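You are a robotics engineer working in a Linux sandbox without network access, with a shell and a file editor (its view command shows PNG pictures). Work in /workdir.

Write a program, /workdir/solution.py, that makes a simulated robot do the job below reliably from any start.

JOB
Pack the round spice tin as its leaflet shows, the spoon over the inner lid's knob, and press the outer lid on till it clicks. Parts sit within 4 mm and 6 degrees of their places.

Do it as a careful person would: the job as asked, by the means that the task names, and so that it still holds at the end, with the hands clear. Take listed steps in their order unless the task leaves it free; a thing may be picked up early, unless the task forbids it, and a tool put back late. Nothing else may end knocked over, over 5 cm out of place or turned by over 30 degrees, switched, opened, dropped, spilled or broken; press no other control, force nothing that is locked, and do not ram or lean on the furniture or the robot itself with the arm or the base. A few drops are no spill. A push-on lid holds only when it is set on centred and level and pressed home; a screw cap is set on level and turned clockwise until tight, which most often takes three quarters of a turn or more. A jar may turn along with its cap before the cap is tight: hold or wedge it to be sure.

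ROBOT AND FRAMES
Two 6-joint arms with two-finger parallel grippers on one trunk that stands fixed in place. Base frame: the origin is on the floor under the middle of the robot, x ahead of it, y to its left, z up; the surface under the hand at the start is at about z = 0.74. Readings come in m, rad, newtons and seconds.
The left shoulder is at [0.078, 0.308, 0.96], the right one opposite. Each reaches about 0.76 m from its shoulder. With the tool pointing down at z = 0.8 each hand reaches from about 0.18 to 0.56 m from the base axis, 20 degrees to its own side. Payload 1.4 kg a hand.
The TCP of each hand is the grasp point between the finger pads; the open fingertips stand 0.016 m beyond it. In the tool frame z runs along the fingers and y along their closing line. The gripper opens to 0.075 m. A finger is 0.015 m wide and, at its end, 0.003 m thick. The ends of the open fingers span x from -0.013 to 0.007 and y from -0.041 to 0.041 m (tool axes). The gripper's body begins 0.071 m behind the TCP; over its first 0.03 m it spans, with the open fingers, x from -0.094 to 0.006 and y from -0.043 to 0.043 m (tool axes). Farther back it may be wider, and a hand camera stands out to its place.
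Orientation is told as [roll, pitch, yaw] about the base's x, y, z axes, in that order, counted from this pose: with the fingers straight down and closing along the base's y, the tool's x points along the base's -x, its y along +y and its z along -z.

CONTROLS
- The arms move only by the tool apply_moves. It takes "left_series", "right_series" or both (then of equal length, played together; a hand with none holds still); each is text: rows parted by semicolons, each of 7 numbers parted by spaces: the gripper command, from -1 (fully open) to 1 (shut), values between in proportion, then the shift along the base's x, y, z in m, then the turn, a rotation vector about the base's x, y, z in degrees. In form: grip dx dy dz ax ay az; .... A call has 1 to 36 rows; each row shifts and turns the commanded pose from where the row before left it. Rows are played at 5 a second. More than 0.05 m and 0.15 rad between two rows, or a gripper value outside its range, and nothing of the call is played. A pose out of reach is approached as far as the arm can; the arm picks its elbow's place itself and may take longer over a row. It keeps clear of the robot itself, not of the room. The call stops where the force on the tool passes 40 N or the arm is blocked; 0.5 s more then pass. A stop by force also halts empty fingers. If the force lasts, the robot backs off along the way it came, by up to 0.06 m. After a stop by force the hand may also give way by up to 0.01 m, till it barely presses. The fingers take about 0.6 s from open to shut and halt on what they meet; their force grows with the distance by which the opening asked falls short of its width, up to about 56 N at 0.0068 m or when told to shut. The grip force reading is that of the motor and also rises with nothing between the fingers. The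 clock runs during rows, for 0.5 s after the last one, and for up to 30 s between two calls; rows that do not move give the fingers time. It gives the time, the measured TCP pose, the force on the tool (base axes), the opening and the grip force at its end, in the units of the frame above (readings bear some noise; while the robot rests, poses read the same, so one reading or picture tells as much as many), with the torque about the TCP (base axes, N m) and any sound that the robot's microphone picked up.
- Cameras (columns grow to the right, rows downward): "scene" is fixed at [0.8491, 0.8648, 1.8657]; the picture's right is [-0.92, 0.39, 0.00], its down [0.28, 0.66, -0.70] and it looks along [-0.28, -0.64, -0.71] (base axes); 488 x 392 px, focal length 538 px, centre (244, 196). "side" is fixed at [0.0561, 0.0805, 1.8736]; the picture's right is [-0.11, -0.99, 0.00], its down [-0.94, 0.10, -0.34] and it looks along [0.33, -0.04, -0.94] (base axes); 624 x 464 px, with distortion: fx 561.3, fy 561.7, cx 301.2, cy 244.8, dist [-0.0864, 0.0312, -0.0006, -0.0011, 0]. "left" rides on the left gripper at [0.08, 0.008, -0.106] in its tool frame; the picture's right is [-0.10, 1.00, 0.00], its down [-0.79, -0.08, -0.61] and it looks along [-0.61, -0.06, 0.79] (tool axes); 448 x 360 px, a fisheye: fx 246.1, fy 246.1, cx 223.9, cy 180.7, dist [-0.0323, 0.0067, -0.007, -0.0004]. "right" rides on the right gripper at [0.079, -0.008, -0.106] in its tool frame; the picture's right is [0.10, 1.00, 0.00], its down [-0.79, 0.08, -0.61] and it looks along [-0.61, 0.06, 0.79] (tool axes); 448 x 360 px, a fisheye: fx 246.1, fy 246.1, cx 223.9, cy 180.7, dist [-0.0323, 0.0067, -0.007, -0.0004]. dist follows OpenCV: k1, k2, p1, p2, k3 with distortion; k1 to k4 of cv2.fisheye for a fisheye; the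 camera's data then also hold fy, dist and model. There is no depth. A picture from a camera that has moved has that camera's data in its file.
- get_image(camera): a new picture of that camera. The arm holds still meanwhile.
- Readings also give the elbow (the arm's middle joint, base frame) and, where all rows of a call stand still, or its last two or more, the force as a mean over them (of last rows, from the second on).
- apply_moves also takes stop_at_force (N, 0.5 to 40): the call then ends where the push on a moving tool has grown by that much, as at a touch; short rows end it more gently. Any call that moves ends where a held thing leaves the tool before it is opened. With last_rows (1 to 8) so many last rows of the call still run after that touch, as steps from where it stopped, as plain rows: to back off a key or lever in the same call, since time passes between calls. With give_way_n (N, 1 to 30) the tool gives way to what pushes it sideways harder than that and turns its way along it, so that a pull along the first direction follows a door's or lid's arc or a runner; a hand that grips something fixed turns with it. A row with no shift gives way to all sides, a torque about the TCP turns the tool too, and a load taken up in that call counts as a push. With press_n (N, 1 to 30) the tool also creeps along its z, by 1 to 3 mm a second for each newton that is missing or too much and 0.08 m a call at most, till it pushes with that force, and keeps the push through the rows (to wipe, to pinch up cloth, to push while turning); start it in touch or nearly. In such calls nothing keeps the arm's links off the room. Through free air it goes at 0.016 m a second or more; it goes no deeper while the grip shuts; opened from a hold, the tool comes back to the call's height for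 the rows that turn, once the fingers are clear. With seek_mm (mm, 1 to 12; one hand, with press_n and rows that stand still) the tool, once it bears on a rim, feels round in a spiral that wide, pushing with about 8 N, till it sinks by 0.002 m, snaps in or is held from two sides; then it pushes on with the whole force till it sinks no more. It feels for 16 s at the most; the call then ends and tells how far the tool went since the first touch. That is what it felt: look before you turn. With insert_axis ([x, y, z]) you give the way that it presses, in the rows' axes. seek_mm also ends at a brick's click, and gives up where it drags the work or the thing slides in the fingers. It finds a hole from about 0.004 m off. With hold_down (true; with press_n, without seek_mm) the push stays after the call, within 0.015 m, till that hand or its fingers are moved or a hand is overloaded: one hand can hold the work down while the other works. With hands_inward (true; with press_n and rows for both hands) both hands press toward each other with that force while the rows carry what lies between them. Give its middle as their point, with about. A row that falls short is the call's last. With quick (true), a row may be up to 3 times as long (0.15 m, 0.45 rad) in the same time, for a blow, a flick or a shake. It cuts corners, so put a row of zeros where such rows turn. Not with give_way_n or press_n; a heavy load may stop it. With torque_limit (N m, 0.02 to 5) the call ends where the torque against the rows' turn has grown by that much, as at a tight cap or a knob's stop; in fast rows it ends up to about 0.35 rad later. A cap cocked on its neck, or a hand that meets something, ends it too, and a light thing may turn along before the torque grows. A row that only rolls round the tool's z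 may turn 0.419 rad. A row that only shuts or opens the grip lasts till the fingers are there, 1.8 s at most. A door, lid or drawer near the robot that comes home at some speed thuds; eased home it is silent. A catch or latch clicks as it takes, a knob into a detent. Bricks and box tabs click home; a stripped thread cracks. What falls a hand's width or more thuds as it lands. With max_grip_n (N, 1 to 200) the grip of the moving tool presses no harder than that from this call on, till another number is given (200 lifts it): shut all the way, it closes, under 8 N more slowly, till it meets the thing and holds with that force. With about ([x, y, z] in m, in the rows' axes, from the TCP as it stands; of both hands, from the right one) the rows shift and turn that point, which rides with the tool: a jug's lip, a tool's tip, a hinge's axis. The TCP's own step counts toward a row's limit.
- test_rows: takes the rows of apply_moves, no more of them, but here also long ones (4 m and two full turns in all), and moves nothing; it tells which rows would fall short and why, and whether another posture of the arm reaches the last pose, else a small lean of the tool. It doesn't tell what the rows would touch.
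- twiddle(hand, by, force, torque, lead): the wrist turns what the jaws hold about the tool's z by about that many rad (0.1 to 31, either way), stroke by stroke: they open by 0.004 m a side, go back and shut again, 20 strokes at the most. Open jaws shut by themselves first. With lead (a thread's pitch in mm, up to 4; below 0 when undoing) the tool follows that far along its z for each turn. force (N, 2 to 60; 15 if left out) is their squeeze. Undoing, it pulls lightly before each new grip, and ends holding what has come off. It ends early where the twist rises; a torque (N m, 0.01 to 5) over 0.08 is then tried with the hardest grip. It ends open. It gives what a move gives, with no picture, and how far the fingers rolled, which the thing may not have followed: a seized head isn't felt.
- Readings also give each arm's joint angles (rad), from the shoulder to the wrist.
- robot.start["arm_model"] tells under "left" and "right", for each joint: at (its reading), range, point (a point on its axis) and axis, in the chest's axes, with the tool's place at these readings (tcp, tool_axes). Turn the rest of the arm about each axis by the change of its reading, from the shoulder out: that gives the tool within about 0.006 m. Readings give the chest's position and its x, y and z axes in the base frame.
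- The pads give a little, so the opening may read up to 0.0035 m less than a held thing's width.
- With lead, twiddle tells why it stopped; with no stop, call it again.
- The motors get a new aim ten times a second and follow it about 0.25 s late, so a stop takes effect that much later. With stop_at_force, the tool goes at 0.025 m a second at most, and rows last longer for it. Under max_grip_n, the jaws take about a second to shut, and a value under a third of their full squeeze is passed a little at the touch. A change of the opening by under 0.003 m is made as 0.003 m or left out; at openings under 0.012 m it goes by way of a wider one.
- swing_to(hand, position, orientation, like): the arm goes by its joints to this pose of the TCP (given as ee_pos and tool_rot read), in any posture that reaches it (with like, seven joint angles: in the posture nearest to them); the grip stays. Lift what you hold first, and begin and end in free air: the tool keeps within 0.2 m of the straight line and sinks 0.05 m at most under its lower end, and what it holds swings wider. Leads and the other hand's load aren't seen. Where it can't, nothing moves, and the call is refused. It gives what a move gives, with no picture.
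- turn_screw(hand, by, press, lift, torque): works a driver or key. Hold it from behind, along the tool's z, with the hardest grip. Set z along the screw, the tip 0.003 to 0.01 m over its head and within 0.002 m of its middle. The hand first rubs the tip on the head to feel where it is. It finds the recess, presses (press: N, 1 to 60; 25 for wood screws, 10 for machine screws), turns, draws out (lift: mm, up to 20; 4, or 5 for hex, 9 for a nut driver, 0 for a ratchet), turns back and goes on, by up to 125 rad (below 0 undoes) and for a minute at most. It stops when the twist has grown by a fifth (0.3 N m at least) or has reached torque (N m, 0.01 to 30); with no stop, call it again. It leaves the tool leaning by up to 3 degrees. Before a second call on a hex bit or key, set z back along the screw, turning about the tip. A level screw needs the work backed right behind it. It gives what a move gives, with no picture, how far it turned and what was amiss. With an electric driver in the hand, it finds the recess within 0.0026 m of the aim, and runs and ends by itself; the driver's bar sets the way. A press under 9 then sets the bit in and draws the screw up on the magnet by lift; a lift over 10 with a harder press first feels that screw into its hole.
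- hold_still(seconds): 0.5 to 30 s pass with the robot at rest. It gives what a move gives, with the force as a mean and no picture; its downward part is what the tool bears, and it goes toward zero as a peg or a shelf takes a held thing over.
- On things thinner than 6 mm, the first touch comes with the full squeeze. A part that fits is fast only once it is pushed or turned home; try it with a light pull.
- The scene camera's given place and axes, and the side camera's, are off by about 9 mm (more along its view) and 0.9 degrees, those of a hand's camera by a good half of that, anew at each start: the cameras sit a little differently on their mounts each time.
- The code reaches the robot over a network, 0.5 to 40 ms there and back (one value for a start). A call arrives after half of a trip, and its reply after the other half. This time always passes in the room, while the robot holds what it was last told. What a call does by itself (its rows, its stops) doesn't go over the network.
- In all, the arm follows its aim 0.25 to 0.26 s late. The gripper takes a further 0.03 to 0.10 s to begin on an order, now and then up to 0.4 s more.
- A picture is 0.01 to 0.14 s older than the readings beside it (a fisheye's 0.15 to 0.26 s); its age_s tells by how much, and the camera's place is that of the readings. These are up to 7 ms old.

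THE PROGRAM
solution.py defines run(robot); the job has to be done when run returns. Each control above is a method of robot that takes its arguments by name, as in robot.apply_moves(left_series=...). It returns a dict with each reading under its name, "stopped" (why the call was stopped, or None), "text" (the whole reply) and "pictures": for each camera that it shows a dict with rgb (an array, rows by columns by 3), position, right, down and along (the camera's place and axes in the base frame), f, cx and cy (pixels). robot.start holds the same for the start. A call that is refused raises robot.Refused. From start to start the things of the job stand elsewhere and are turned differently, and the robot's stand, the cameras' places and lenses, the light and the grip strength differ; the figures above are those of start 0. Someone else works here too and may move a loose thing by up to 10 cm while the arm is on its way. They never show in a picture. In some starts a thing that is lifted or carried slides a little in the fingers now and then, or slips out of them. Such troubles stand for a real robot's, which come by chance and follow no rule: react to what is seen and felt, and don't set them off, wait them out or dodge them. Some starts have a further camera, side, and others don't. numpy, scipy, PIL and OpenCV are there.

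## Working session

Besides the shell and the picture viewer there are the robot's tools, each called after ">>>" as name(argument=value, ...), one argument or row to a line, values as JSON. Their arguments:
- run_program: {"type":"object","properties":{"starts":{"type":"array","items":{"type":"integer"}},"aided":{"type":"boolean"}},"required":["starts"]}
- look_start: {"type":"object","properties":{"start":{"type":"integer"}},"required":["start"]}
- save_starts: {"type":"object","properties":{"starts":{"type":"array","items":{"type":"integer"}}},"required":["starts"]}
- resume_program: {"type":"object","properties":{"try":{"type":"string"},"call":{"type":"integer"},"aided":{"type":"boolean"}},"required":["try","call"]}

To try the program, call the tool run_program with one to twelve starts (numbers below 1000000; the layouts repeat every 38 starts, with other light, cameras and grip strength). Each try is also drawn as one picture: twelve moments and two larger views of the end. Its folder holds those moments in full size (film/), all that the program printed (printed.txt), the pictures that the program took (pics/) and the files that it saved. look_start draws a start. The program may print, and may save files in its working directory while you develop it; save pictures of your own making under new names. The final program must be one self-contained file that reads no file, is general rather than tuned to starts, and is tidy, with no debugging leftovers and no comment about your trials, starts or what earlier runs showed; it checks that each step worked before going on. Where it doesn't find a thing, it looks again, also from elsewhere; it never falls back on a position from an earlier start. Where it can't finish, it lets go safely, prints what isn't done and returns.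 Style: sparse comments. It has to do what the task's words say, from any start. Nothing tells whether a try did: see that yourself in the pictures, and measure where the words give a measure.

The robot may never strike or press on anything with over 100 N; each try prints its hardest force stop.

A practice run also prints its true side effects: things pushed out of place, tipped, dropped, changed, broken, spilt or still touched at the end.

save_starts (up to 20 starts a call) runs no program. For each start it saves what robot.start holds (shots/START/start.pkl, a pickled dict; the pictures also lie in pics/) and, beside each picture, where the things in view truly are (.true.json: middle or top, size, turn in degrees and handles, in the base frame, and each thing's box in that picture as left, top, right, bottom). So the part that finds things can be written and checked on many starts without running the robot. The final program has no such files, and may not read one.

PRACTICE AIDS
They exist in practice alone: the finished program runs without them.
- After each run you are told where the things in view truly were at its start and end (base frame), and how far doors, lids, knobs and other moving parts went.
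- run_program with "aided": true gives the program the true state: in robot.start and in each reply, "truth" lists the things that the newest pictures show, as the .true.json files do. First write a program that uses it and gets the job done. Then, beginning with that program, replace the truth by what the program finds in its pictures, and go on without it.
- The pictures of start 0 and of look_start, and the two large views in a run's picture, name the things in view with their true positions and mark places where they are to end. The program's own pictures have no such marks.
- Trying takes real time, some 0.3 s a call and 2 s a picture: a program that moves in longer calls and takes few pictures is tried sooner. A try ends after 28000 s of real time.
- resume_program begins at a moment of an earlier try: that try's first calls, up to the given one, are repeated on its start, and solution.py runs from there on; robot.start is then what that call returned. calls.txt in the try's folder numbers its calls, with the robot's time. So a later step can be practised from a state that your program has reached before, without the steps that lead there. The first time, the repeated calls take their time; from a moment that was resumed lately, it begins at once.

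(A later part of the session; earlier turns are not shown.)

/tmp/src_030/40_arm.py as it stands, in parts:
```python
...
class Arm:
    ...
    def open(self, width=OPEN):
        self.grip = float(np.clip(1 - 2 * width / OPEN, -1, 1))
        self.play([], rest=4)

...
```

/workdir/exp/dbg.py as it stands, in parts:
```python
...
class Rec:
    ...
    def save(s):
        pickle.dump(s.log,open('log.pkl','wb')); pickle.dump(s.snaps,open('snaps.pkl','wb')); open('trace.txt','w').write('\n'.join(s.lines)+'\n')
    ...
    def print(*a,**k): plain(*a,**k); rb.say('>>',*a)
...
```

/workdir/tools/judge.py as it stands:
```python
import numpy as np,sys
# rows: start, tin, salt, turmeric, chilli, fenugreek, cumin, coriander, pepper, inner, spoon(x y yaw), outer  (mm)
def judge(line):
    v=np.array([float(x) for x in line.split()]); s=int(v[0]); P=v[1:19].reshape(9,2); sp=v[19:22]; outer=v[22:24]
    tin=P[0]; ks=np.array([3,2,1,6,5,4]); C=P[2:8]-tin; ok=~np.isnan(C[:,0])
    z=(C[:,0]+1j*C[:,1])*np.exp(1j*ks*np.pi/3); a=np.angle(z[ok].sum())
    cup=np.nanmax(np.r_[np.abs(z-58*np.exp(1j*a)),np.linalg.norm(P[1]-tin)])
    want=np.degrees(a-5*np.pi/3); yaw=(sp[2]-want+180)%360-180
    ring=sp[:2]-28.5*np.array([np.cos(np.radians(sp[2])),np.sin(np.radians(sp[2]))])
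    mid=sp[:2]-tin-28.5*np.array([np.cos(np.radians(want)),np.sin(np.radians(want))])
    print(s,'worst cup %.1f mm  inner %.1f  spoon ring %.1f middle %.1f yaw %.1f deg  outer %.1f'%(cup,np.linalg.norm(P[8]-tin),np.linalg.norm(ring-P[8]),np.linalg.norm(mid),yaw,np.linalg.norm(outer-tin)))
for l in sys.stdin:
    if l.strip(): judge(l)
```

View /workdir/view/a.png

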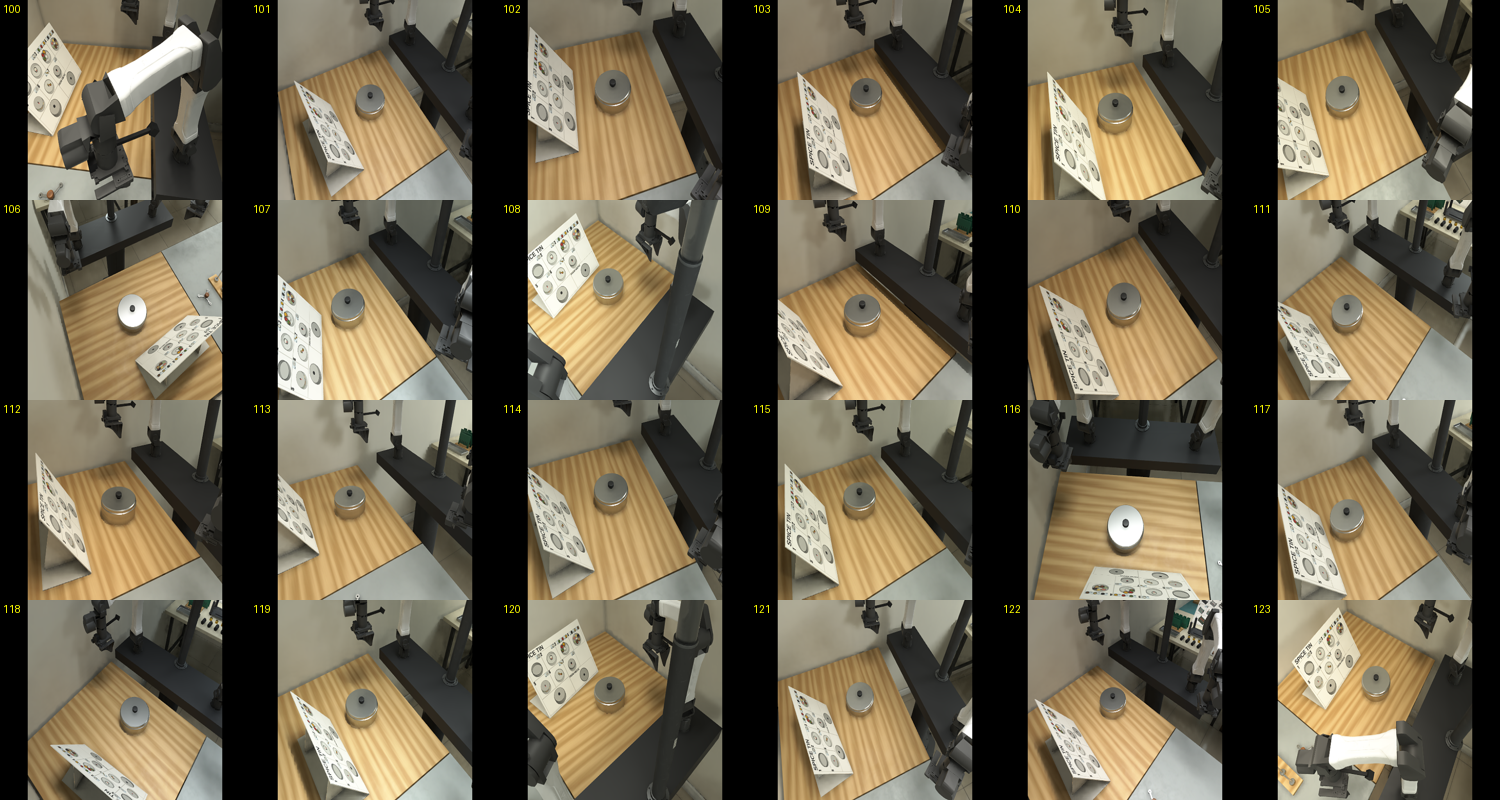

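View /workdir/runs/030_start118/film.png

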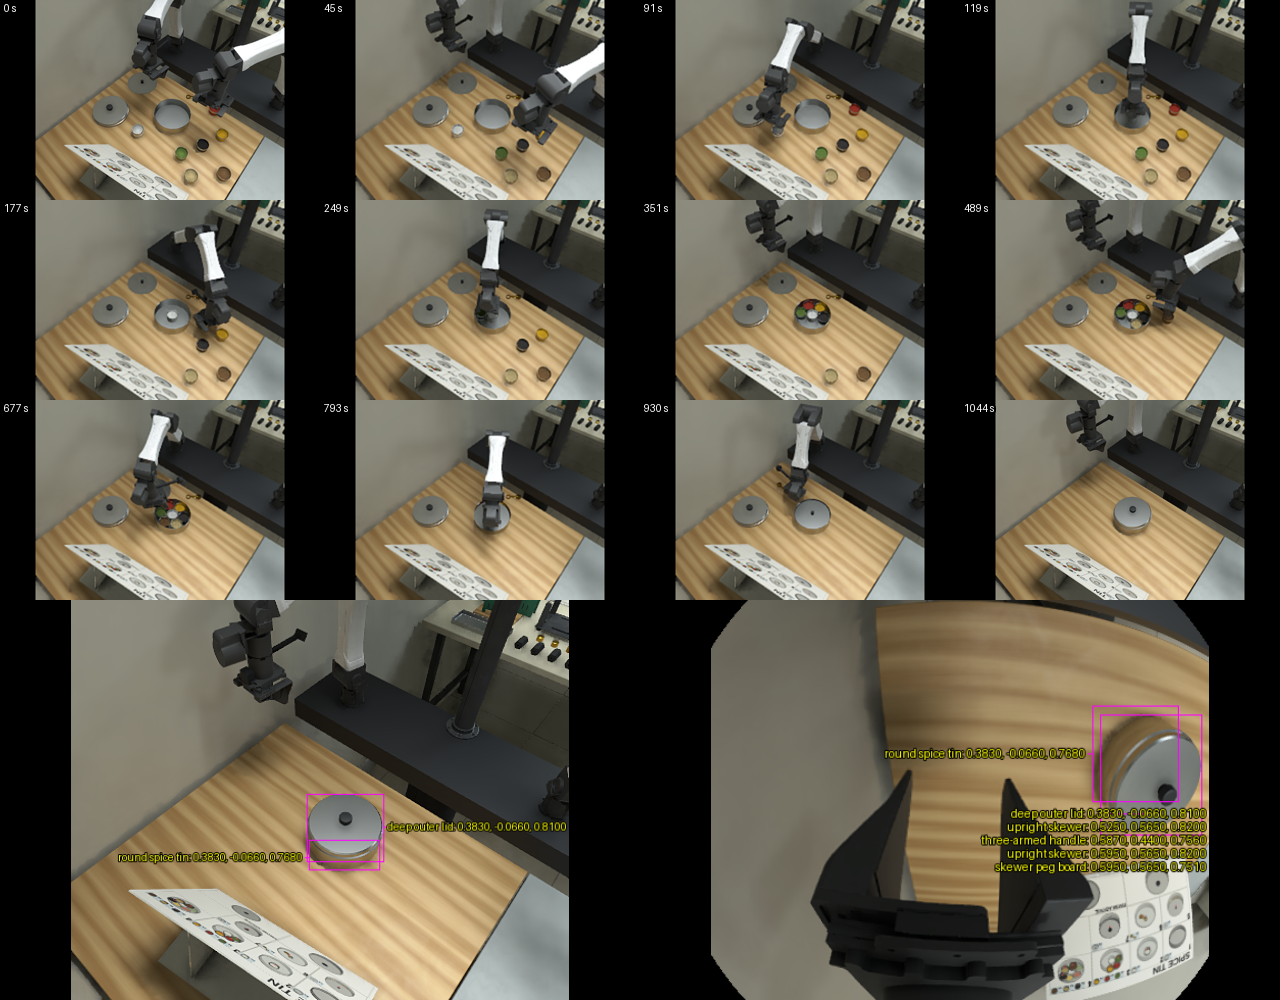

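>>> run_program(
  starts=[124,125,126,127,128,129,130,131,132,133,134,135],
)

```text
start 124: the program ran to its end; ended at 737 s after 410 calls; force stops 0; side effects: none; picture: runs/031_start124/film.png
truly, at the start (base frame, m): round spice tin middle [0.461, -0.097, 0.768], turned -89.0 degrees; salt cup middle [0.419, 0.128, 0.761], turned 82.0 degrees; turmeric cup middle [0.282, -0.139, 0.761], turned -58.0 degrees; chilli cup middle [0.394, 0.269, 0.761], turned -152.0 degrees; fenugreek cup middle [0.503, 0.072, 0.761], turned -89.0 degrees; cumin cup middle [0.299, -0.029, 0.761], turned 47.0 degrees; coriander cup middle [0.506, 0.186, 0.761], turned 97.0 degrees; pepper cup middle [0.611, 0.275, 0.761], turned 101.0 degrees; flat inner lid middle [0.358, -0.364, 0.751], turned -82.0 degrees; brass spice spoon middle [0.258, 0.113, 0.747], turned -37.0 degrees; deep outer lid middle [0.677, -0.337, 0.765], turned 174.0 degrees; upright skewer middle [0.575, 0.565, 0.82], turned -90.0 degrees; three-armed handle middle [0.637, 0.44, 0.756], turned -90.0 degrees; upright skewer middle [0.645, 0.565, 0.82], turned -90.0 degrees; skewer peg board middle [0.645, 0.565, 0.751], turned -90.0 degrees
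truly, at the end (base frame, m): round spice tin middle [0.461, -0.097, 0.768], turned -89.0 degrees; salt cup middle [0.462, -0.097, 0.765], turned 59.0 degrees; turmeric cup middle [0.404, -0.086, 0.765], turned -142.0 degrees; chilli cup middle [0.422, -0.14, 0.765], turned 142.0 degrees; fenugreek cup middle [0.478, -0.152, 0.765], turned -88.0 degrees; cumin cup middle [0.519, -0.109, 0.765], turned -29.0 degrees; coriander cup middle [0.501, -0.055, 0.765], turned 44.0 degrees; pepper cup middle [0.443, -0.041, 0.765], turned 91.0 degrees; flat inner lid middle [0.462, -0.097, 0.797], turned -52.0 degrees; brass spice spoon middle [0.481, -0.077, 0.796], turned 48.0 degrees; deep outer lid middle [0.461, -0.097, 0.81], turned -155.0 degrees; upright skewer middle [0.575, 0.565, 0.82], turned -90.0 degrees; three-armed handle middle [0.637, 0.44, 0.756], turned -90.0 degrees; upright skewer middle [0.645, 0.565, 0.82], turned -90.0 degrees; skewer peg board middle [0.645, 0.565, 0.751], turned -90.0 degrees
The tin is packed and its lid has clicked.

start 125: the program ran to its end; ended at 721 s after 398 calls; force stops 0; side effects: none; picture: runs/031_start125/film.png
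truly, at the start (base frame, m): round spice tin middle [0.456, -0.128, 0.768], turned -98.0 degrees; salt cup middle [0.404, 0.222, 0.761], turned 151.0 degrees; turmeric cup middle [0.364, 0.039, 0.761], turned 44.0 degrees; chilli cup middle [0.565, 0.235, 0.761], turned -55.0 degrees; fenugreek cup middle [0.488, 0.057, 0.761], turned -107.0 degrees; cumin cup middle [0.318, 0.216, 0.761], turned -176.0 degrees; coriander cup middle [0.587, 0.103, 0.761], turned 90.0 degrees; pepper cup middle [0.259, 0.082, 0.761], turned -23.0 degrees; flat inner lid middle [0.273, -0.392, 0.751], turned -90.0 degrees; brass spice spoon middle [0.247, -0.187, 0.747], turned 111.0 degrees; deep outer lid middle [0.501, -0.4, 0.765], turned -88.0 degrees; upright skewer middle [0.525, 0.515, 0.82], turned -90.0 degrees; three-armed handle middle [0.587, 0.39, 0.756], turned -90.0 degrees; upright skewer middle [0.595, 0.515, 0.82], turned -90.0 degrees; skewer peg board middle [0.595, 0.515, 0.751], turned -90.0 degrees; upright skewer middle [0.665, 0.515, 0.82], turned -90.0 degrees
truly, at the end (base frame, m): round spice tin middle [0.456, -0.128, 0.768], turned -98.0 degrees; salt cup middle [0.457, -0.129, 0.765], turned 71.0 degrees; turmeric cup middle [0.402, -0.113, 0.765], turned -36.0 degrees; chilli cup middle [0.415, -0.168, 0.765], turned -163.0 degrees; fenugreek cup middle [0.469, -0.185, 0.765], turned -118.0 degrees; cumin cup middle [0.513, -0.145, 0.765], turned 78.0 degrees; coriander cup middle [0.499, -0.089, 0.765], turned 53.0 degrees; pepper cup middle [0.443, -0.071, 0.765], turned -5.0 degrees; flat inner lid middle [0.456, -0.129, 0.797], turned -14.0 degrees; brass spice spoon middle [0.478, -0.11, 0.796], turned 41.0 degrees; deep outer lid middle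 [0.456, -0.128, 0.81], turned -62.0 degrees; upright skewer middle [0.525, 0.515, 0.82], turned -90.0 degrees; three-armed handle middle [0.587, 0.39, 0.756], turned -90.0 degrees; upright skewer middle [0.595, 0.515, 0.82], turned -90.0 degrees; skewer peg board middle [0.595, 0.515, 0.751], turned -90.0 degrees; upright skewer middle [0.665, 0.515, 0.82], turned -90.0 degrees
The tin is packed and its lid has clicked.

start 126: the program ran to its end; ended at 737 s after 420 calls; force stops 0; side effects: none; picture: runs/031_start126/film.png
truly, at the start (base frame, m): round spice tin middle [0.542, -0.072, 0.768], turned 176.0 degrees; salt cup middle [0.508, 0.117, 0.761], turned -63.0 degrees; turmeric cup middle [0.278, -0.009, 0.761], turned -179.0 degrees; chilli cup middle [0.401, 0.253, 0.761], turned 33.0 degrees; fenugreek cup middle [0.613, 0.106, 0.761], turned -169.0 degrees; cumin cup middle [0.367, 0.017, 0.761], turned -15.0 degrees; coriander cup middle [0.336, 0.153, 0.761], turned 106.0 degrees; pepper cup middle [0.298, 0.259, 0.761], turned 33.0 degrees; flat inner lid middle [0.348, -0.284, 0.751], turned 91.0 degrees; brass spice spoon middle [0.268, -0.132, 0.747], turned -36.0 degrees; deep outer lid middle [0.591, -0.328, 0.765], turned -111.0 degrees
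truly, at the end (base frame, m): round spice tin middle [0.544, -0.073, 0.768], turned 176.0 degrees; salt cup middle [0.542, -0.073, 0.765], turned -92.0 degrees; turmeric cup middle [0.486, -0.058, 0.765], turned 88.0 degrees; chilli cup middle [0.503, -0.113, 0.765], turned -3.0 degrees; fenugreek cup middle [0.559, -0.129, 0.765], turned -86.0 degrees; cumin cup middle [0.599, -0.086, 0.765], turned -30.0 degrees; coriander cup middle [0.583, -0.031, 0.765], turned 78.0 degrees; pepper cup middle [0.529, -0.016, 0.765], turned 45.0 degrees; flat inner lid middle [0.542, -0.073, 0.797], turned 113.0 degrees; brass spice spoon middle [0.562, -0.052, 0.796], turned 45.0 degrees; deep outer lid middle [0.544, -0.073, 0.81], turned -82.0 degrees; upright skewer middle [0.575, 0.565, 0.82], turned -90.0 degrees; three-armed handle middle [0.637, 0.44, 0.756], turned -90.0 degrees; upright skewer middle [0.645, 0.565, 0.82], turned -90.0 degrees; skewer peg board middle [0.645, 0.565, 0.751], turned -90.0 degrees
The tin is packed and its lid has clicked.

start 127: the program ran to its end; ended at 1065 s after 542 calls; force stops 0; side effects: none; picture: runs/031_start127/film.png
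truly, at the start (base frame, m): round spice tin middle [0.417, -0.085, 0.768], turned -174.0 degrees; salt cup middle [0.428, 0.172, 0.761], turned 151.0 degrees; turmeric cup middle [0.304, 0.276, 0.761], turned 129.0 degrees; chilli cup middle [0.541, 0.24, 0.761], turned 97.0 degrees; fenugreek cup middle [0.535, 0.145, 0.761], turned -107.0 degrees; cumin cup middle [0.59, -0.006, 0.761], turned -13.0 degrees; coriander cup middle [0.735, 0.232, 0.761], turned -134.0 degrees; pepper cup middle [0.415, 0.274, 0.761], turned -48.0 degrees; flat inner lid middle [0.341, -0.345, 0.751], turned -91.0 degrees; brass spice spoon middle [0.308, 0.167, 0.747], turned -53.0 degrees; deep outer lid middle [0.589, -0.318, 0.765], turned -174.0 degrees; upright skewer middle [0.575, 0.565, 0.82], turned -90.0 degrees; three-armed handle middle [0.637, 0.44, 0.756], turned -90.0 degrees; upright skewer middle [0.645, 0.565, 0.82], turned -90.0 degrees; skewer peg board middle [0.645, 0.565, 0.751], turned -90.0 degrees
truly, at the end (base frame, m): round spice tin middle [0.417, -0.085, 0.768], turned -174.0 degrees; salt cup middle [0.418, -0.084, 0.765], turned 124.0 degrees; turmeric cup middle [0.359, -0.076, 0.765], turned -11.0 degrees; chilli cup middle [0.381, -0.13, 0.765], turned -18.0 degrees; fenugreek cup middle [0.439, -0.14, 0.765], turned -88.0 degrees; cumin cup middle [0.475, -0.093, 0.765], turned -104.0 degrees; coriander cup middle [0.455, -0.039, 0.765], turned 173.0 degrees; pepper cup middle [0.396, -0.031, 0.765], turned -52.0 degrees; flat inner lid middle [0.419, -0.084, 0.797], turned -48.0 degrees; brass spice spoon middle [0.437, -0.062, 0.796], turned 52.0 degrees; deep outer lid middle [0.417, -0.085, 0.81], turned -141.0 degrees; upright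 skewer middle [0.575, 0.565, 0.82], turned -90.0 degrees; three-armed handle middle [0.637, 0.44, 0.756], turned -90.0 degrees; upright skewer middle [0.645, 0.565, 0.82], turned -90.0 degrees
salt: it is no longer where it was
chilli: it slipped from the fingers
chilli: it slipped from the fingers
pepper: it slipped from the fingers
coriander: the fingers did not get around it
coriander: it slipped from the fingers
inner lid: it slipped from the fingers
The tin is packed and its lid has clicked.

start 128: the program ran to its end; ended at 775 s after 422 calls; force stops 0; side effects: none; picture: runs/031_start128/film.png
truly, at the start (base frame, m): round spice tin middle [0.466, -0.086, 0.768], turned 6.0 degrees; salt cup middle [0.27, -0.002, 0.761], turned 88.0 degrees; turmeric cup middle [0.278, 0.125, 0.761], turned 117.0 degrees; chilli cup middle [0.618, 0.267, 0.761], turned 23.0 degrees; fenugreek cup middle [0.57, 0.082, 0.761], turned 80.0 degrees; cumin cup middle [0.516, 0.201, 0.761], turned 8.0 degrees; coriander cup middle [0.612, 0.181, 0.761], turned -8.0 degrees; pepper cup middle [0.37, 0.138, 0.761], turned -86.0 degrees; flat inner lid middle [0.329, -0.354, 0.751], turned -92.0 degrees; brass spice spoon middle [0.381, 0.231, 0.747], turned -135.0 degrees; deep outer lid middle [0.57, -0.336, 0.765], turned -94.0 degrees; upright skewer middle [0.575, 0.565, 0.82], turned -90.0 degrees; three-armed handle middle [0.637, 0.44, 0.756], turned -90.0 degrees; upright skewer middle [0.645, 0.565, 0.82], turned -90.0 degrees; skewer peg board middle [0.645, 0.565, 0.751], turned -90.0 degrees
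truly, at the end (base frame, m): round spice tin middle [0.466, -0.086, 0.768], turned 6.0 degrees; salt cup middle [0.465, -0.085, 0.765], turned 51.0 degrees; turmeric cup middle [0.409, -0.073, 0.765], turned 27.0 degrees; chilli cup middle [0.426, -0.128, 0.765], turned -26.0 degrees; fenugreek cup middle [0.484, -0.14, 0.765], turned 78.0 degrees; cumin cup middle [0.523, -0.099, 0.765], turned -94.0 degrees; coriander cup middle [0.506, -0.044, 0.765], turned -73.0 degrees; pepper cup middle [0.45, -0.03, 0.765], turned -46.0 degrees; flat inner lid middle [0.466, -0.085, 0.797], turned -53.0 degrees; brass spice spoon middle [0.485, -0.064, 0.796], turned 47.0 degrees; deep outer lid middle [0.466, -0.086, 0.81], turned -62.0 degrees; upright skewer middle [0.575, 0.565, 0.82], turned -90.0 degrees; three-armed handle middle [0.637, 0.44, 0.756], turned -90.0 degrees; upright skewer middle [0.645, 0.565, 0.82], turned -90.0 degrees; skewer peg board middle [0.645, 0.565, 0.751], turned -90.0 degrees
chilli: it is no longer where it was
The tin is packed and its lid has clicked.

start 129: the program ran to its end; ended at 715 s after 392 calls; force stops 0; side effects: none; picture: runs/031_start129/film.png
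truly, at the start (base frame, m): round spice tin middle [0.498, -0.064, 0.768], turned -110.0 degrees; salt cup middle [0.323, -0.004, 0.761], turned -135.0 degrees; turmeric cup middle [0.378, 0.129, 0.761], turned 175.0 degrees; chilli cup middle [0.733, 0.267, 0.761], turned -70.0 degrees; fenugreek cup middle [0.401, 0.283, 0.761], turned 159.0 degrees; cumin cup middle [0.298, 0.16, 0.761], turned 168.0 degrees; coriander cup middle [0.539, 0.187, 0.761], turned -107.0 degrees; pepper cup middle [0.458, 0.179, 0.761], turned -98.0 degrees; flat inner lid middle [0.353, -0.335, 0.751], turned 119.0 degrees; brass spice spoon middle [0.301, -0.123, 0.747], turned 109.0 degrees; deep outer lid middle [0.591, -0.379, 0.765], turned -88.0 degrees; upright skewer middle [0.575, 0.565, 0.82], turned -90.0 degrees; three-armed handle middle [0.637, 0.44, 0.756], turned -90.0 degrees; upright skewer middle [0.645, 0.565, 0.82], turned -90.0 degrees; skewer peg board middle [0.645, 0.565, 0.751], turned -90.0 degrees
truly, at the end (base frame, m): round spice tin middle [0.499, -0.064, 0.768], turned -111.0 degrees; salt cup middle [0.5, -0.064, 0.765], turned -155.0 degrees; turmeric cup middle [0.441, -0.051, 0.765], turned 115.0 degrees; chilli cup middle [0.46, -0.106, 0.765], turned -105.0 degrees; fenugreek cup middle [0.516, -0.119, 0.765], turned 171.0 degrees; cumin cup middle [0.557, -0.077, 0.765], turned 130.0 degrees; coriander cup middle [0.538, -0.023, 0.765], turned 167.0 degrees; pepper cup middle [0.481, -0.008, 0.765], turned -106.0 degrees; flat inner lid middle [0.5, -0.064, 0.797], turned 154.0 degrees; brass spice spoon middle [0.52, -0.043, 0.796], turned 47.0 degrees; deep outer lid middle [0.499, -0.064, 0.81], turned -51.0 degrees; upright skewer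 middle [0.575, 0.565, 0.82], turned -90.0 degrees; three-armed handle middle [0.637, 0.44, 0.756], turned -90.0 degrees; upright skewer middle [0.645, 0.565, 0.82], turned -90.0 degrees
fenugreek: it slipped from the fingers
The tin is packed and its lid has clicked.

start 130: the program ran to its end; ended at 807 s after 456 calls; force stops 0; side effects: none; picture: runs/031_start130/film.png
truly, at the start (base frame, m): round spice tin middle [0.452, -0.101, 0.768], turned -173.0 degrees; salt cup middle [0.4, 0.193, 0.761], turned -91.0 degrees; turmeric cup middle [0.353, 0.104, 0.761], turned 102.0 degrees; chilli cup middle [0.507, 0.306, 0.761], turned -168.0 degrees; fenugreek cup middle [0.322, 0.185, 0.761], turned -171.0 degrees; cumin cup middle [0.393, 0.267, 0.761], turned 94.0 degrees; coriander cup middle [0.51, 0.11, 0.761], turned -111.0 degrees; pepper cup middle [0.287, -0.14, 0.761], turned 100.0 degrees; flat inner lid middle [0.378, -0.32, 0.751], turned -88.0 degrees; brass spice spoon middle [0.231, -0.041, 0.747], turned -117.0 degrees; deep outer lid middle [0.665, -0.364, 0.765], turned 168.0 degrees; upright skewer middle [0.575, 0.565, 0.82], turned -90.0 degrees; three-armed handle middle [0.637, 0.44, 0.756], turned -90.0 degrees; upright skewer middle [0.645, 0.565, 0.82], turned -90.0 degrees
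truly, at the end (base frame, m): round spice tin middle [0.454, -0.101, 0.768], turned -172.0 degrees; salt cup middle [0.453, -0.101, 0.765], turned -132.0 degrees; turmeric cup middle [0.398, -0.09, 0.765], turned 20.0 degrees; chilli cup middle [0.413, -0.143, 0.765], turned 112.0 degrees; fenugreek cup middle [0.471, -0.155, 0.765], turned 45.0 degrees; cumin cup middle [0.511, -0.114, 0.765], turned -16.0 degrees; coriander cup middle [0.492, -0.059, 0.765], turned -174.0 degrees; pepper cup middle [0.437, -0.046, 0.765], turned 138.0 degrees; flat inner lid middle [0.455, -0.101, 0.797], turned -48.0 degrees; brass spice spoon middle [0.473, -0.08, 0.796], turned 47.0 degrees; deep outer lid middle [0.454, -0.101, 0.81], turned -160.0 degrees; upright skewer middle [0.575, 0.565, 0.82], turned -90.0 degrees; three-armed handle middle [0.637, 0.44, 0.756], turned -90.0 degrees; upright skewer middle [0.645, 0.565, 0.82], turned -90.0 degrees; skewer peg board middle [0.645, 0.565, 0.751], turned -90.0 degrees
The tin is packed and its lid has clicked.

start 131: the program ran to its end; ended at 820 s after 449 calls; force stops 0; side effects: none; picture: runs/031_start131/film.png
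truly, at the start (base frame, m): round spice tin middle [0.488, -0.072, 0.768], turned -96.0 degrees; salt cup middle [0.332, 0.231, 0.761], turned 16.0 degrees; turmeric cup middle [0.302, 0.132, 0.761], turned 76.0 degrees; chilli cup middle [0.676, 0.249, 0.761], turned -140.0 degrees; fenugreek cup middle [0.655, 0.089, 0.761], turned 80.0 degrees; cumin cup middle [0.486, 0.243, 0.761], turned 12.0 degrees; coriander cup middle [0.529, 0.124, 0.761], turned -163.0 degrees; pepper cup middle [0.426, 0.148, 0.761], turned -34.0 degrees; flat inner lid middle [0.39, -0.336, 0.751], turned -93.0 degrees; brass spice spoon middle [0.642, -0.125, 0.747], turned 99.0 degrees; deep outer lid middle [0.608, -0.316, 0.765], turned -84.0 degrees; upright skewer middle [0.625, 0.565, 0.82], turned -90.0 degrees
truly, at the end (base frame, m): round spice tin middle [0.489, -0.072, 0.768], turned -96.0 degrees; salt cup middle [0.489, -0.073, 0.765], turned -31.0 degrees; turmeric cup middle [0.432, -0.059, 0.765], turned -12.0 degrees; chilli cup middle [0.449, -0.115, 0.765], turned 158.0 degrees; fenugreek cup middle [0.503, -0.128, 0.765], turned 134.0 degrees; cumin cup middle [0.546, -0.086, 0.765], turned -92.0 degrees; coriander cup middle [0.529, -0.031, 0.765], turned 138.0 degrees; pepper cup middle [0.472, -0.017, 0.765], turned 0.0 degrees; flat inner lid middle [0.489, -0.073, 0.797], turned -59.0 degrees; brass spice spoon middle [0.509, -0.052, 0.796], turned 46.0 degrees; deep outer lid middle [0.489, -0.072, 0.81], turned -54.0 degrees; upright skewer middle [0.625, 0.565, 0.82], turned -90.0 degrees
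The tin is packed and its lid has clicked.

start 132: the program ran to its end; ended at 881 s after 492 calls; force stops 0; side effects: none; picture: runs/031_start132/film.png
truly, at the start (base frame, m): round spice tin middle [0.469, -0.123, 0.768], turned 78.0 degrees; salt cup middle [0.477, 0.101, 0.761], turned -116.0 degrees; turmeric cup middle [0.558, 0.194, 0.761], turned -1.0 degrees; chilli cup middle [0.469, 0.208, 0.761], turned 167.0 degrees; fenugreek cup middle [0.318, 0.112, 0.761], turned -65.0 degrees; cumin cup middle [0.338, 0.207, 0.761], turned 74.0 degrees; coriander cup middle [0.641, -0.011, 0.761], turned -70.0 degrees; pepper cup middle [0.3, -0.218, 0.761], turned 83.0 degrees; flat inner lid middle [0.387, -0.376, 0.751], turned -70.0 degrees; brass spice spoon middle [0.272, -0.099, 0.747], turned -108.0 degrees; deep outer lid middle [0.727, -0.371, 0.765], turned -18.0 degrees; upright skewer middle [0.575, 0.515, 0.82], turned -90.0 degrees; three-armed handle middle [0.637, 0.39, 0.756], turned -90.0 degrees; upright skewer middle [0.645, 0.515, 0.82], turned -90.0 degrees; skewer peg board middle [0.645, 0.515, 0.751], turned -90.0 degrees
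truly, at the end (base frame, m): round spice tin middle [0.469, -0.123, 0.768], turned 78.0 degrees; salt cup middle [0.469, -0.122, 0.765], turned -131.0 degrees; turmeric cup middle [0.413, -0.107, 0.765], turned -137.0 degrees; chilli cup middle [0.427, -0.163, 0.765], turned 87.0 degrees; fenugreek cup middle [0.484, -0.179, 0.765], turned -40.0 degrees; cumin cup middle [0.526, -0.139, 0.765], turned -6.0 degrees; coriander cup middle [0.512, -0.082, 0.765], turned -92.0 degrees; pepper cup middle [0.455, -0.067, 0.765], turned 157.0 degrees; flat inner lid middle [0.471, -0.123, 0.797], turned -43.0 degrees; brass spice spoon middle [0.491, -0.103, 0.796], turned 44.0 degrees; deep outer lid middle [0.469, -0.123, 0.81], turned 12.0 degrees; upright skewer middle [0.575, 0.515, 0.82], turned -90.0 degrees; three-armed handle middle [0.637, 0.39, 0.756], turned -90.0 degrees; upright skewer middle [0.645, 0.515, 0.82], turned -90.0 degrees; skewer peg board middle [0.645, 0.515, 0.751], turned -90.0 degrees
turmeric: it is no longer where it was
pepper: it slipped from the fingers
The tin is packed and its lid has clicked.

start 133: the program ran to its end; ended at 660 s after 360 calls; force stops 0; side effects: none; picture: runs/031_start133/film.png
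truly, at the start (base frame, m): round spice tin middle [0.456, -0.182, 0.768], turned -87.0 degrees; salt cup middle [0.44, 0.08, 0.761], turned -53.0 degrees; turmeric cup middle [0.528, 0.169, 0.761], turned -79.0 degrees; chilli cup middle [0.29, 0.123, 0.761], turned 59.0 degrees; fenugreek cup middle [0.433, -0.015, 0.761], turned -83.0 degrees; cumin cup middle [0.298, 0.231, 0.761], turned -10.0 degrees; coriander cup middle [0.537, 0.025, 0.761], turned 73.0 degrees; pepper cup middle [0.271, -0.007, 0.761], turned -163.0 degrees; flat inner lid middle [0.335, -0.456, 0.751], turned -101.0 degrees; brass spice spoon middle [0.282, -0.165, 0.747], turned -157.0 degrees; deep outer lid middle [0.582, -0.432, 0.765], turned 149.0 degrees; upright skewer middle [0.525, 0.465, 0.82], turned -90.0 degrees; three-armed handle middle [0.587, 0.34, 0.756], turned -90.0 degrees; upright skewer middle [0.595, 0.465, 0.82], turned -90.0 degrees; skewer peg board middle [0.595, 0.465, 0.751], turned -90.0 degrees; upright skewer middle [0.665, 0.465, 0.82], turned -90.0 degrees
truly, at the end (base frame, m): round spice tin middle [0.456, -0.182, 0.768], turned -87.0 degrees; salt cup middle [0.457, -0.182, 0.765], turned -88.0 degrees; turmeric cup middle [0.402, -0.16, 0.765], turned 145.0 degrees; chilli cup middle [0.41, -0.216, 0.765], turned 11.0 degrees; fenugreek cup middle [0.464, -0.24, 0.765], turned -43.0 degrees; cumin cup middle [0.509, -0.205, 0.765], turned -84.0 degrees; coriander cup middle [0.503, -0.146, 0.765], turned 67.0 degrees; pepper cup middle [0.45, -0.124, 0.765], turned -153.0 degrees; flat inner lid middle [0.455, -0.183, 0.797], turned -75.0 degrees; brass spice spoon middle [0.477, -0.166, 0.796], turned 37.0 degrees; deep outer lid middle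 [0.456, -0.182, 0.81], turned 178.0 degrees; upright skewer middle [0.525, 0.465, 0.82], turned -90.0 degrees; upright skewer middle [0.595, 0.465, 0.82], turned -90.0 degrees; three-armed handle middle [0.587, 0.34, 0.756], turned -90.0 degrees; skewer peg board middle [0.595, 0.465, 0.751], turned -90.0 degrees; upright skewer middle [0.665, 0.465, 0.82], turned -90.0 degrees
salt: it slipped from the fingers
The tin is packed and its lid has clicked.

start 134: the program ran to its end; ended at 1061 s after 558 calls; force stops 0; side effects: none; picture: runs/031_start134/film.png
truly, at the start (base frame, m): round spice tin middle [0.462, -0.197, 0.768], turned -87.0 degrees; salt cup middle [0.451, 0.144, 0.761], turned 144.0 degrees; turmeric cup middle [0.39, -0.046, 0.761], turned -93.0 degrees; chilli cup middle [0.556, 0.16, 0.761], turned -8.0 degrees; fenugreek cup middle [0.447, 0.036, 0.761], turned 14.0 degrees; cumin cup middle [0.273, 0.132, 0.761], turned 151.0 degrees; coriander cup middle [0.556, 0.002, 0.761], turned 10.0 degrees; pepper cup middle [0.239, -0.045, 0.761], turned 94.0 degrees; flat inner lid middle [0.279, -0.432, 0.751], turned -94.0 degrees; brass spice spoon middle [0.259, -0.221, 0.747], turned 177.0 degrees; deep outer lid middle [0.489, -0.42, 0.765], turned -88.0 degrees; upright skewer middle [0.525, 0.465, 0.82], turned -90.0 degrees; three-armed handle middle [0.587, 0.34, 0.756], turned -90.0 degrees; upright skewer middle [0.595, 0.465, 0.82], turned -90.0 degrees; skewer peg board middle [0.595, 0.465, 0.751], turned -90.0 degrees; upright skewer middle [0.665, 0.465, 0.82], turned -90.0 degrees
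truly, at the end (base frame, m): round spice tin middle [0.463, -0.195, 0.768], turned -87.0 degrees; salt cup middle [0.463, -0.195, 0.765], turned 74.0 degrees; turmeric cup middle [0.411, -0.171, 0.765], turned 160.0 degrees; chilli cup middle [0.415, -0.23, 0.765], turned -71.0 degrees; fenugreek cup middle [0.468, -0.253, 0.765], turned 71.0 degrees; cumin cup middle [0.516, -0.219, 0.765], turned 57.0 degrees; coriander cup middle [0.512, -0.161, 0.765], turned -3.0 degrees; pepper cup middle [0.457, -0.139, 0.765], turned 141.0 degrees; flat inner lid middle [0.463, -0.196, 0.797], turned -96.0 degrees; brass spice spoon middle [0.487, -0.178, 0.796], turned 36.0 degrees; deep outer lid middle [0.463, -0.195, 0.81], turned -67.0 degrees; upright skewer middle [0.525, 0.465, 0.82], turned -90.0 degrees; upright skewer middle [0.595, 0.465, 0.82], turned -90.0 degrees; three-armed handle middle [0.587, 0.34, 0.756], turned -90.0 degrees; skewer peg board middle [0.595, 0.465, 0.751], turned -90.0 degrees; upright skewer middle [0.665, 0.465, 0.82], turned -90.0 degrees
chilli: it is no longer where it was
On the way to look: the right arm was stopped on its way (None)
The tin is packed and its lid has clicked.

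start 135: the program ran to its end; ended at 822 s after 460 calls; force stops 0; side effects: none; picture: runs/031_start135/film.png
truly, at the start (base frame, m): round spice tin middle [0.525, -0.125, 0.768], turned -90.0 degrees; salt cup middle [0.681, 0.104, 0.761], turned 117.0 degrees; turmeric cup middle [0.342, -0.038, 0.761], turned -2.0 degrees; chilli cup middle [0.411, 0.218, 0.761], turned -114.0 degrees; fenugreek cup middle [0.583, 0.114, 0.761], turned 102.0 degrees; cumin cup middle [0.547, 0.022, 0.761], turned 83.0 degrees; coriander cup middle [0.322, 0.147, 0.761], turned -98.0 degrees; pepper cup middle [0.496, 0.184, 0.761], turned -79.0 degrees; flat inner lid middle [0.415, -0.337, 0.751], turned -105.0 degrees; brass spice spoon middle [0.358, -0.155, 0.747], turned -80.0 degrees; deep outer lid middle [0.702, -0.384, 0.765], turned 86.0 degrees; upright skewer middle [0.625, 0.515, 0.82], turned -90.0 degrees; three-armed handle middle [0.687, 0.39, 0.756], turned -90.0 degrees
truly, at the end (base frame, m): round spice tin middle [0.527, -0.125, 0.768], turned -90.0 degrees; salt cup middle [0.526, -0.125, 0.765], turned 35.0 degrees; turmeric cup middle [0.472, -0.105, 0.765], turned -99.0 degrees; chilli cup middle [0.483, -0.162, 0.765], turned -159.0 degrees; fenugreek cup middle [0.538, -0.183, 0.765], turned 136.0 degrees; cumin cup middle [0.582, -0.143, 0.765], turned 50.0 degrees; coriander cup middle [0.572, -0.087, 0.765], turned -141.0 degrees; pepper cup middle [0.517, -0.069, 0.765], turned -79.0 degrees; flat inner lid middle [0.527, -0.125, 0.797], turned -79.0 degrees; brass spice spoon middle [0.549, -0.106, 0.796], turned 40.0 degrees; deep outer lid middle [0.527, -0.125, 0.81], turned 114.0 degrees; upright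 skewer middle [0.625, 0.515, 0.82], turned -90.0 degrees
pepper: it slipped from the fingers
cumin: it slipped from the fingers
The tin is packed and its lid has clicked.
```

```bash
cd /workdir; python3 - <<'E'
from PIL import Image,ImageDraw
import glob,os
r='runs/030_start118'
calls=[l.split() for l in open(r+'/calls.txt')]
ims=[c for c in calls if c[3]=='get_image']
fs=sorted((f for f in glob.glob(r+'/pics/*.png') if not os.path.basename(f).startswith('000')),key=lambda f:int(os.path.basename(f).split('_')[0]))
print(len(ims),len(fs)); fs=fs[len(fs)-len(ims):]
sel=[(float(c[1]),f) for c,f in zip(ims,fs) if 585<float(c[1])<915]
print(len(sel)); sel=sel[::max(1,round(len(sel)/30))][:35]
im=Image.new('RGB',(7*224,5*180))
for i,(t,f) in enumerate(sel):
    p=Image.open(f).convert('RGB').resize((224,180)); ImageDraw.Draw(p).text((3,165),'%d'%t,fill='yellow'); im.paste(p,(224*(i%7),180*(i//7)))
im.save('view/a.png')
E
```

```text
183 183
59
```

View /workdir/view/a.png

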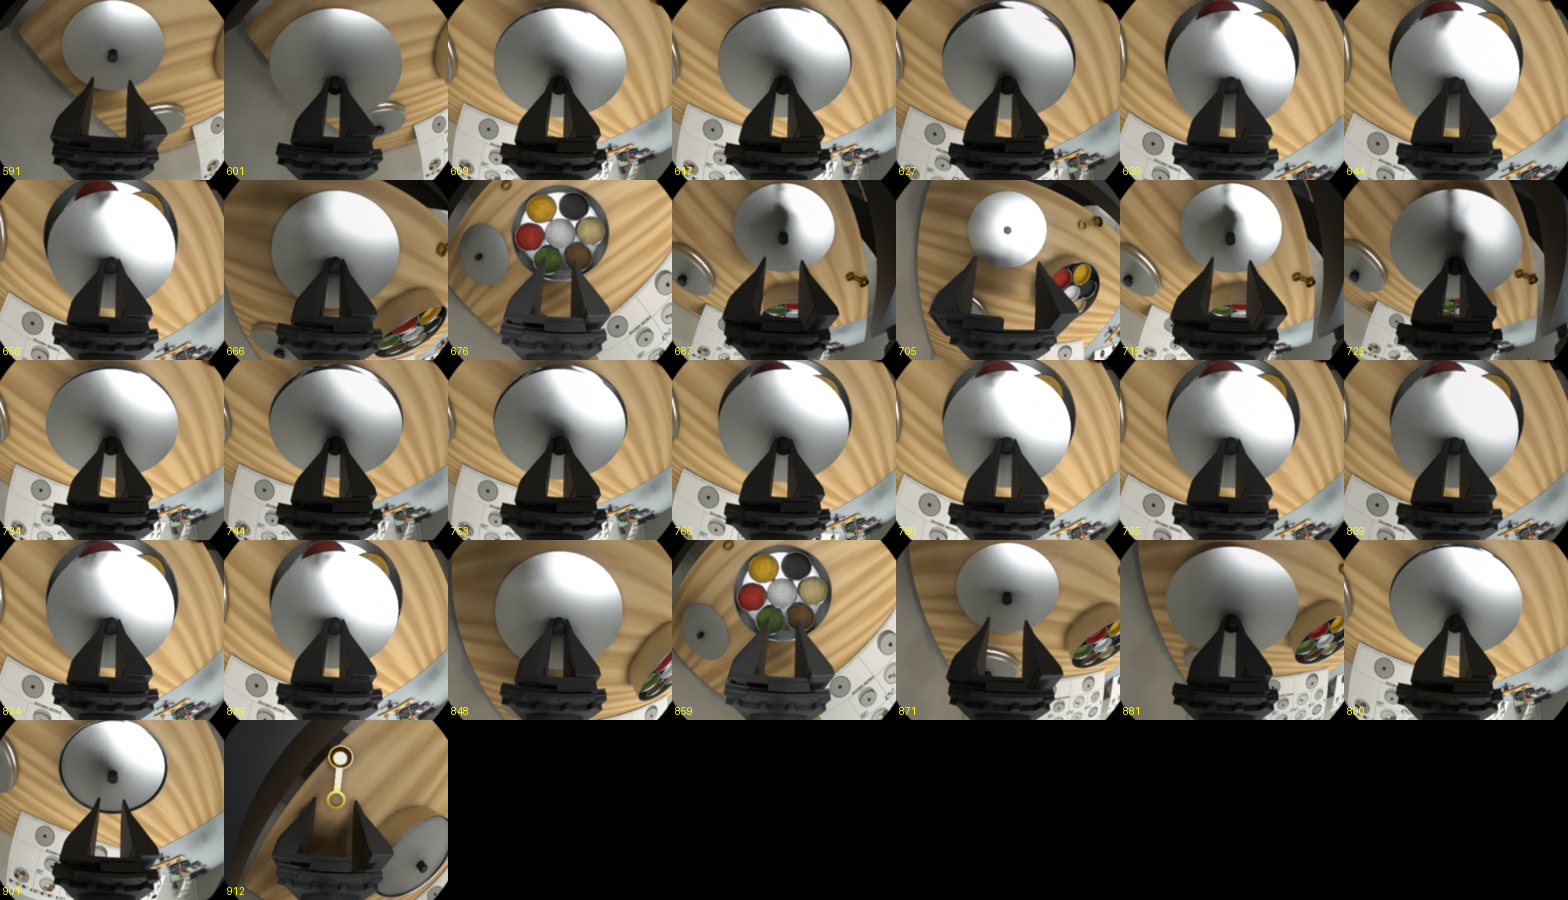

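```bash
cd /workdir; python3 tools/judge.py <<'E'
124 461 -97 462 -97 404 -86 422 -140 478 -152 519 -109 501 -55 443 -41 462 -97 481 -77 48 461 -97
125 456 -128 457 -129 402 -113 415 -168 469 -185 513 -145 499 -89 443 -71 456 -129 478 -110 41 456 -128
126 544 -73 542 -73 486 -58 503 -113 559 -129 599 -86 583 -31 529 -16 542 -73 562 -52 45 544 -73
127 417 -85 418 -84 359 -76 381 -130 439 -140 475 -93 455 -39 396 -31 419 -84 437 -62 52 417 -85
128 466 -86 465 -85 409 -73 426 -128 484 -140 523 -99 506 -44 450 -30 466 -85 485 -64 47 466 -86
129 499 -64 500 -64 441 -51 460 -106 516 -119 557 -77 538 -23 481 -8 500 -64 520 -43 47 499 -64
130 454 -101 453 -101 398 -90 413 -143 471 -155 511 -114 492 -59 437 -46 455 -101 473 -80 47 454 -101
131 489 -72 489 -73 432 -59 449 -115 503 -128 546 -86 529 -31 472 -17 489 -73 509 -52 46 489 -72
132 469 -123 469 -122 413 -107 427 -163 484 -179 526 -139 512 -82 455 -67 471 -123 491 -103 44 469 -123
133 456 -182 457 -182 402 -160 410 -216 464 -240 509 -205 503 -146 450 -124 455 -183 477 -166 37 456 -182
134 463 -195 463 -195 411 -171 415 -230 468 -253 516 -219 512 -161 457 -139 463 -196 487 -178 36 463 -195
135 527 -125 526 -125 472 -105 483 -162 538 -183 582 -143 572 -87 517 -69 527 -125 549 -106 40 527 -125
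E
echo slips; cat runs/029_*/printed.txt runs/030_*/printed.txt runs/031_*/printed.txt | sed 's/^[a-z ]*: //' | sort | uniq -c; grep -l slipped runs/029_*/printed.txt runs/03[01]_*/printed.txt | wc -l
python3 - <<'E'
from PIL import Image,ImageDraw
import glob,os
r='runs/031_start134'
calls=[l.split() for l in open(r+'/calls.txt')]
ims=[c for c in calls if c[3]=='get_image']
fs=sorted((f for f in glob.glob(r+'/pics/*.png') if not os.path.basename(f).startswith('000')),key=lambda f:int(os.path.basename(f).split('_')[0]))
fs=fs[len(fs)-len(ims):]
T=[float(c[1]) for c in ims]
print([(T[i],round(T[i+1]-T[i]),ims[i][0]) for i in range(len(T)-1) if T[i+1]-T[i]>14])
sel=[(t,f) for t,f in zip(T,fs) if 170<t<620]; print(len(sel)); sel=sel[::max(1,round(len(sel)/35))][:42]
im=Image.new('RGB',(7*224,6*180))
for i,(t,f) in enumerate(sel):
    p=Image.open(f).convert('RGB').resize((224,180)); ImageDraw.Draw(p).text((3,165),'%d %s'%(t,f[-9:-4]),fill='yellow'); im.paste(p,(224*(i%7),180*(i//7)))
im.save('view/a.png')
E
```

```text
124 worst cup 1.4 mm  inner 1.0  spoon ring 1.2 middle 1.4 yaw 0.2 deg  outer 0.0
125 worst cup 2.3 mm  inner 1.0  spoon ring 0.6 middle 2.0 yaw -2.3 deg  outer 0.0
126 worst cup 2.0 mm  inner 2.0  spoon ring 0.9 middle 2.1 yaw -0.6 deg  outer 0.0
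127 worst cup 1.9 mm  inner 2.2  spoon ring 0.6 middle 2.3 yaw 0.6 deg  outer 0.0
128 worst cup 1.9 mm  inner 1.0  spoon ring 0.5 middle 1.3 yaw 0.1 deg  outer 0.0
129 worst cup 1.6 mm  inner 1.0  spoon ring 0.6 middle 1.6 yaw -0.2 deg  outer 0.0
130 worst cup 1.8 mm  inner 1.0  spoon ring 1.4 middle 0.3 yaw -0.4 deg  outer 0.0
131 worst cup 2.2 mm  inner 1.0  spoon ring 0.5 middle 0.6 yaw -0.2 deg  outer 0.0
132 worst cup 1.5 mm  inner 2.0  spoon ring 0.5 middle 1.5 yaw -0.1 deg  outer 0.0
133 worst cup 1.3 mm  inner 1.4  spoon ring 0.8 middle 2.1 yaw -0.0 deg  outer 0.0
134 worst cup 1.8 mm  inner 1.0  spoon ring 1.6 middle 0.9 yaw 0.5 deg  outer 0.0
135 worst cup 1.4 mm  inner 0.0  spoon ring 0.7 middle 0.6 yaw -0.5 deg  outer 0.0
slips
      1 On the way to look: the right arm was stopped on its way (None)
     36 The tin is packed and its lid has clicked.
      1 it did not click
      2 it does not go in
     10 it is no longer where it was
     34 it slipped from the fingers
      2 something is in the way of setting it down
      1 the fingers did not get around it
18
[(277.6, 16, '135'), (554.0, 15, '307'), (775.7, 18, '415'), (815.0, 15, '421'), (865.4, 19, '443')]
75
```

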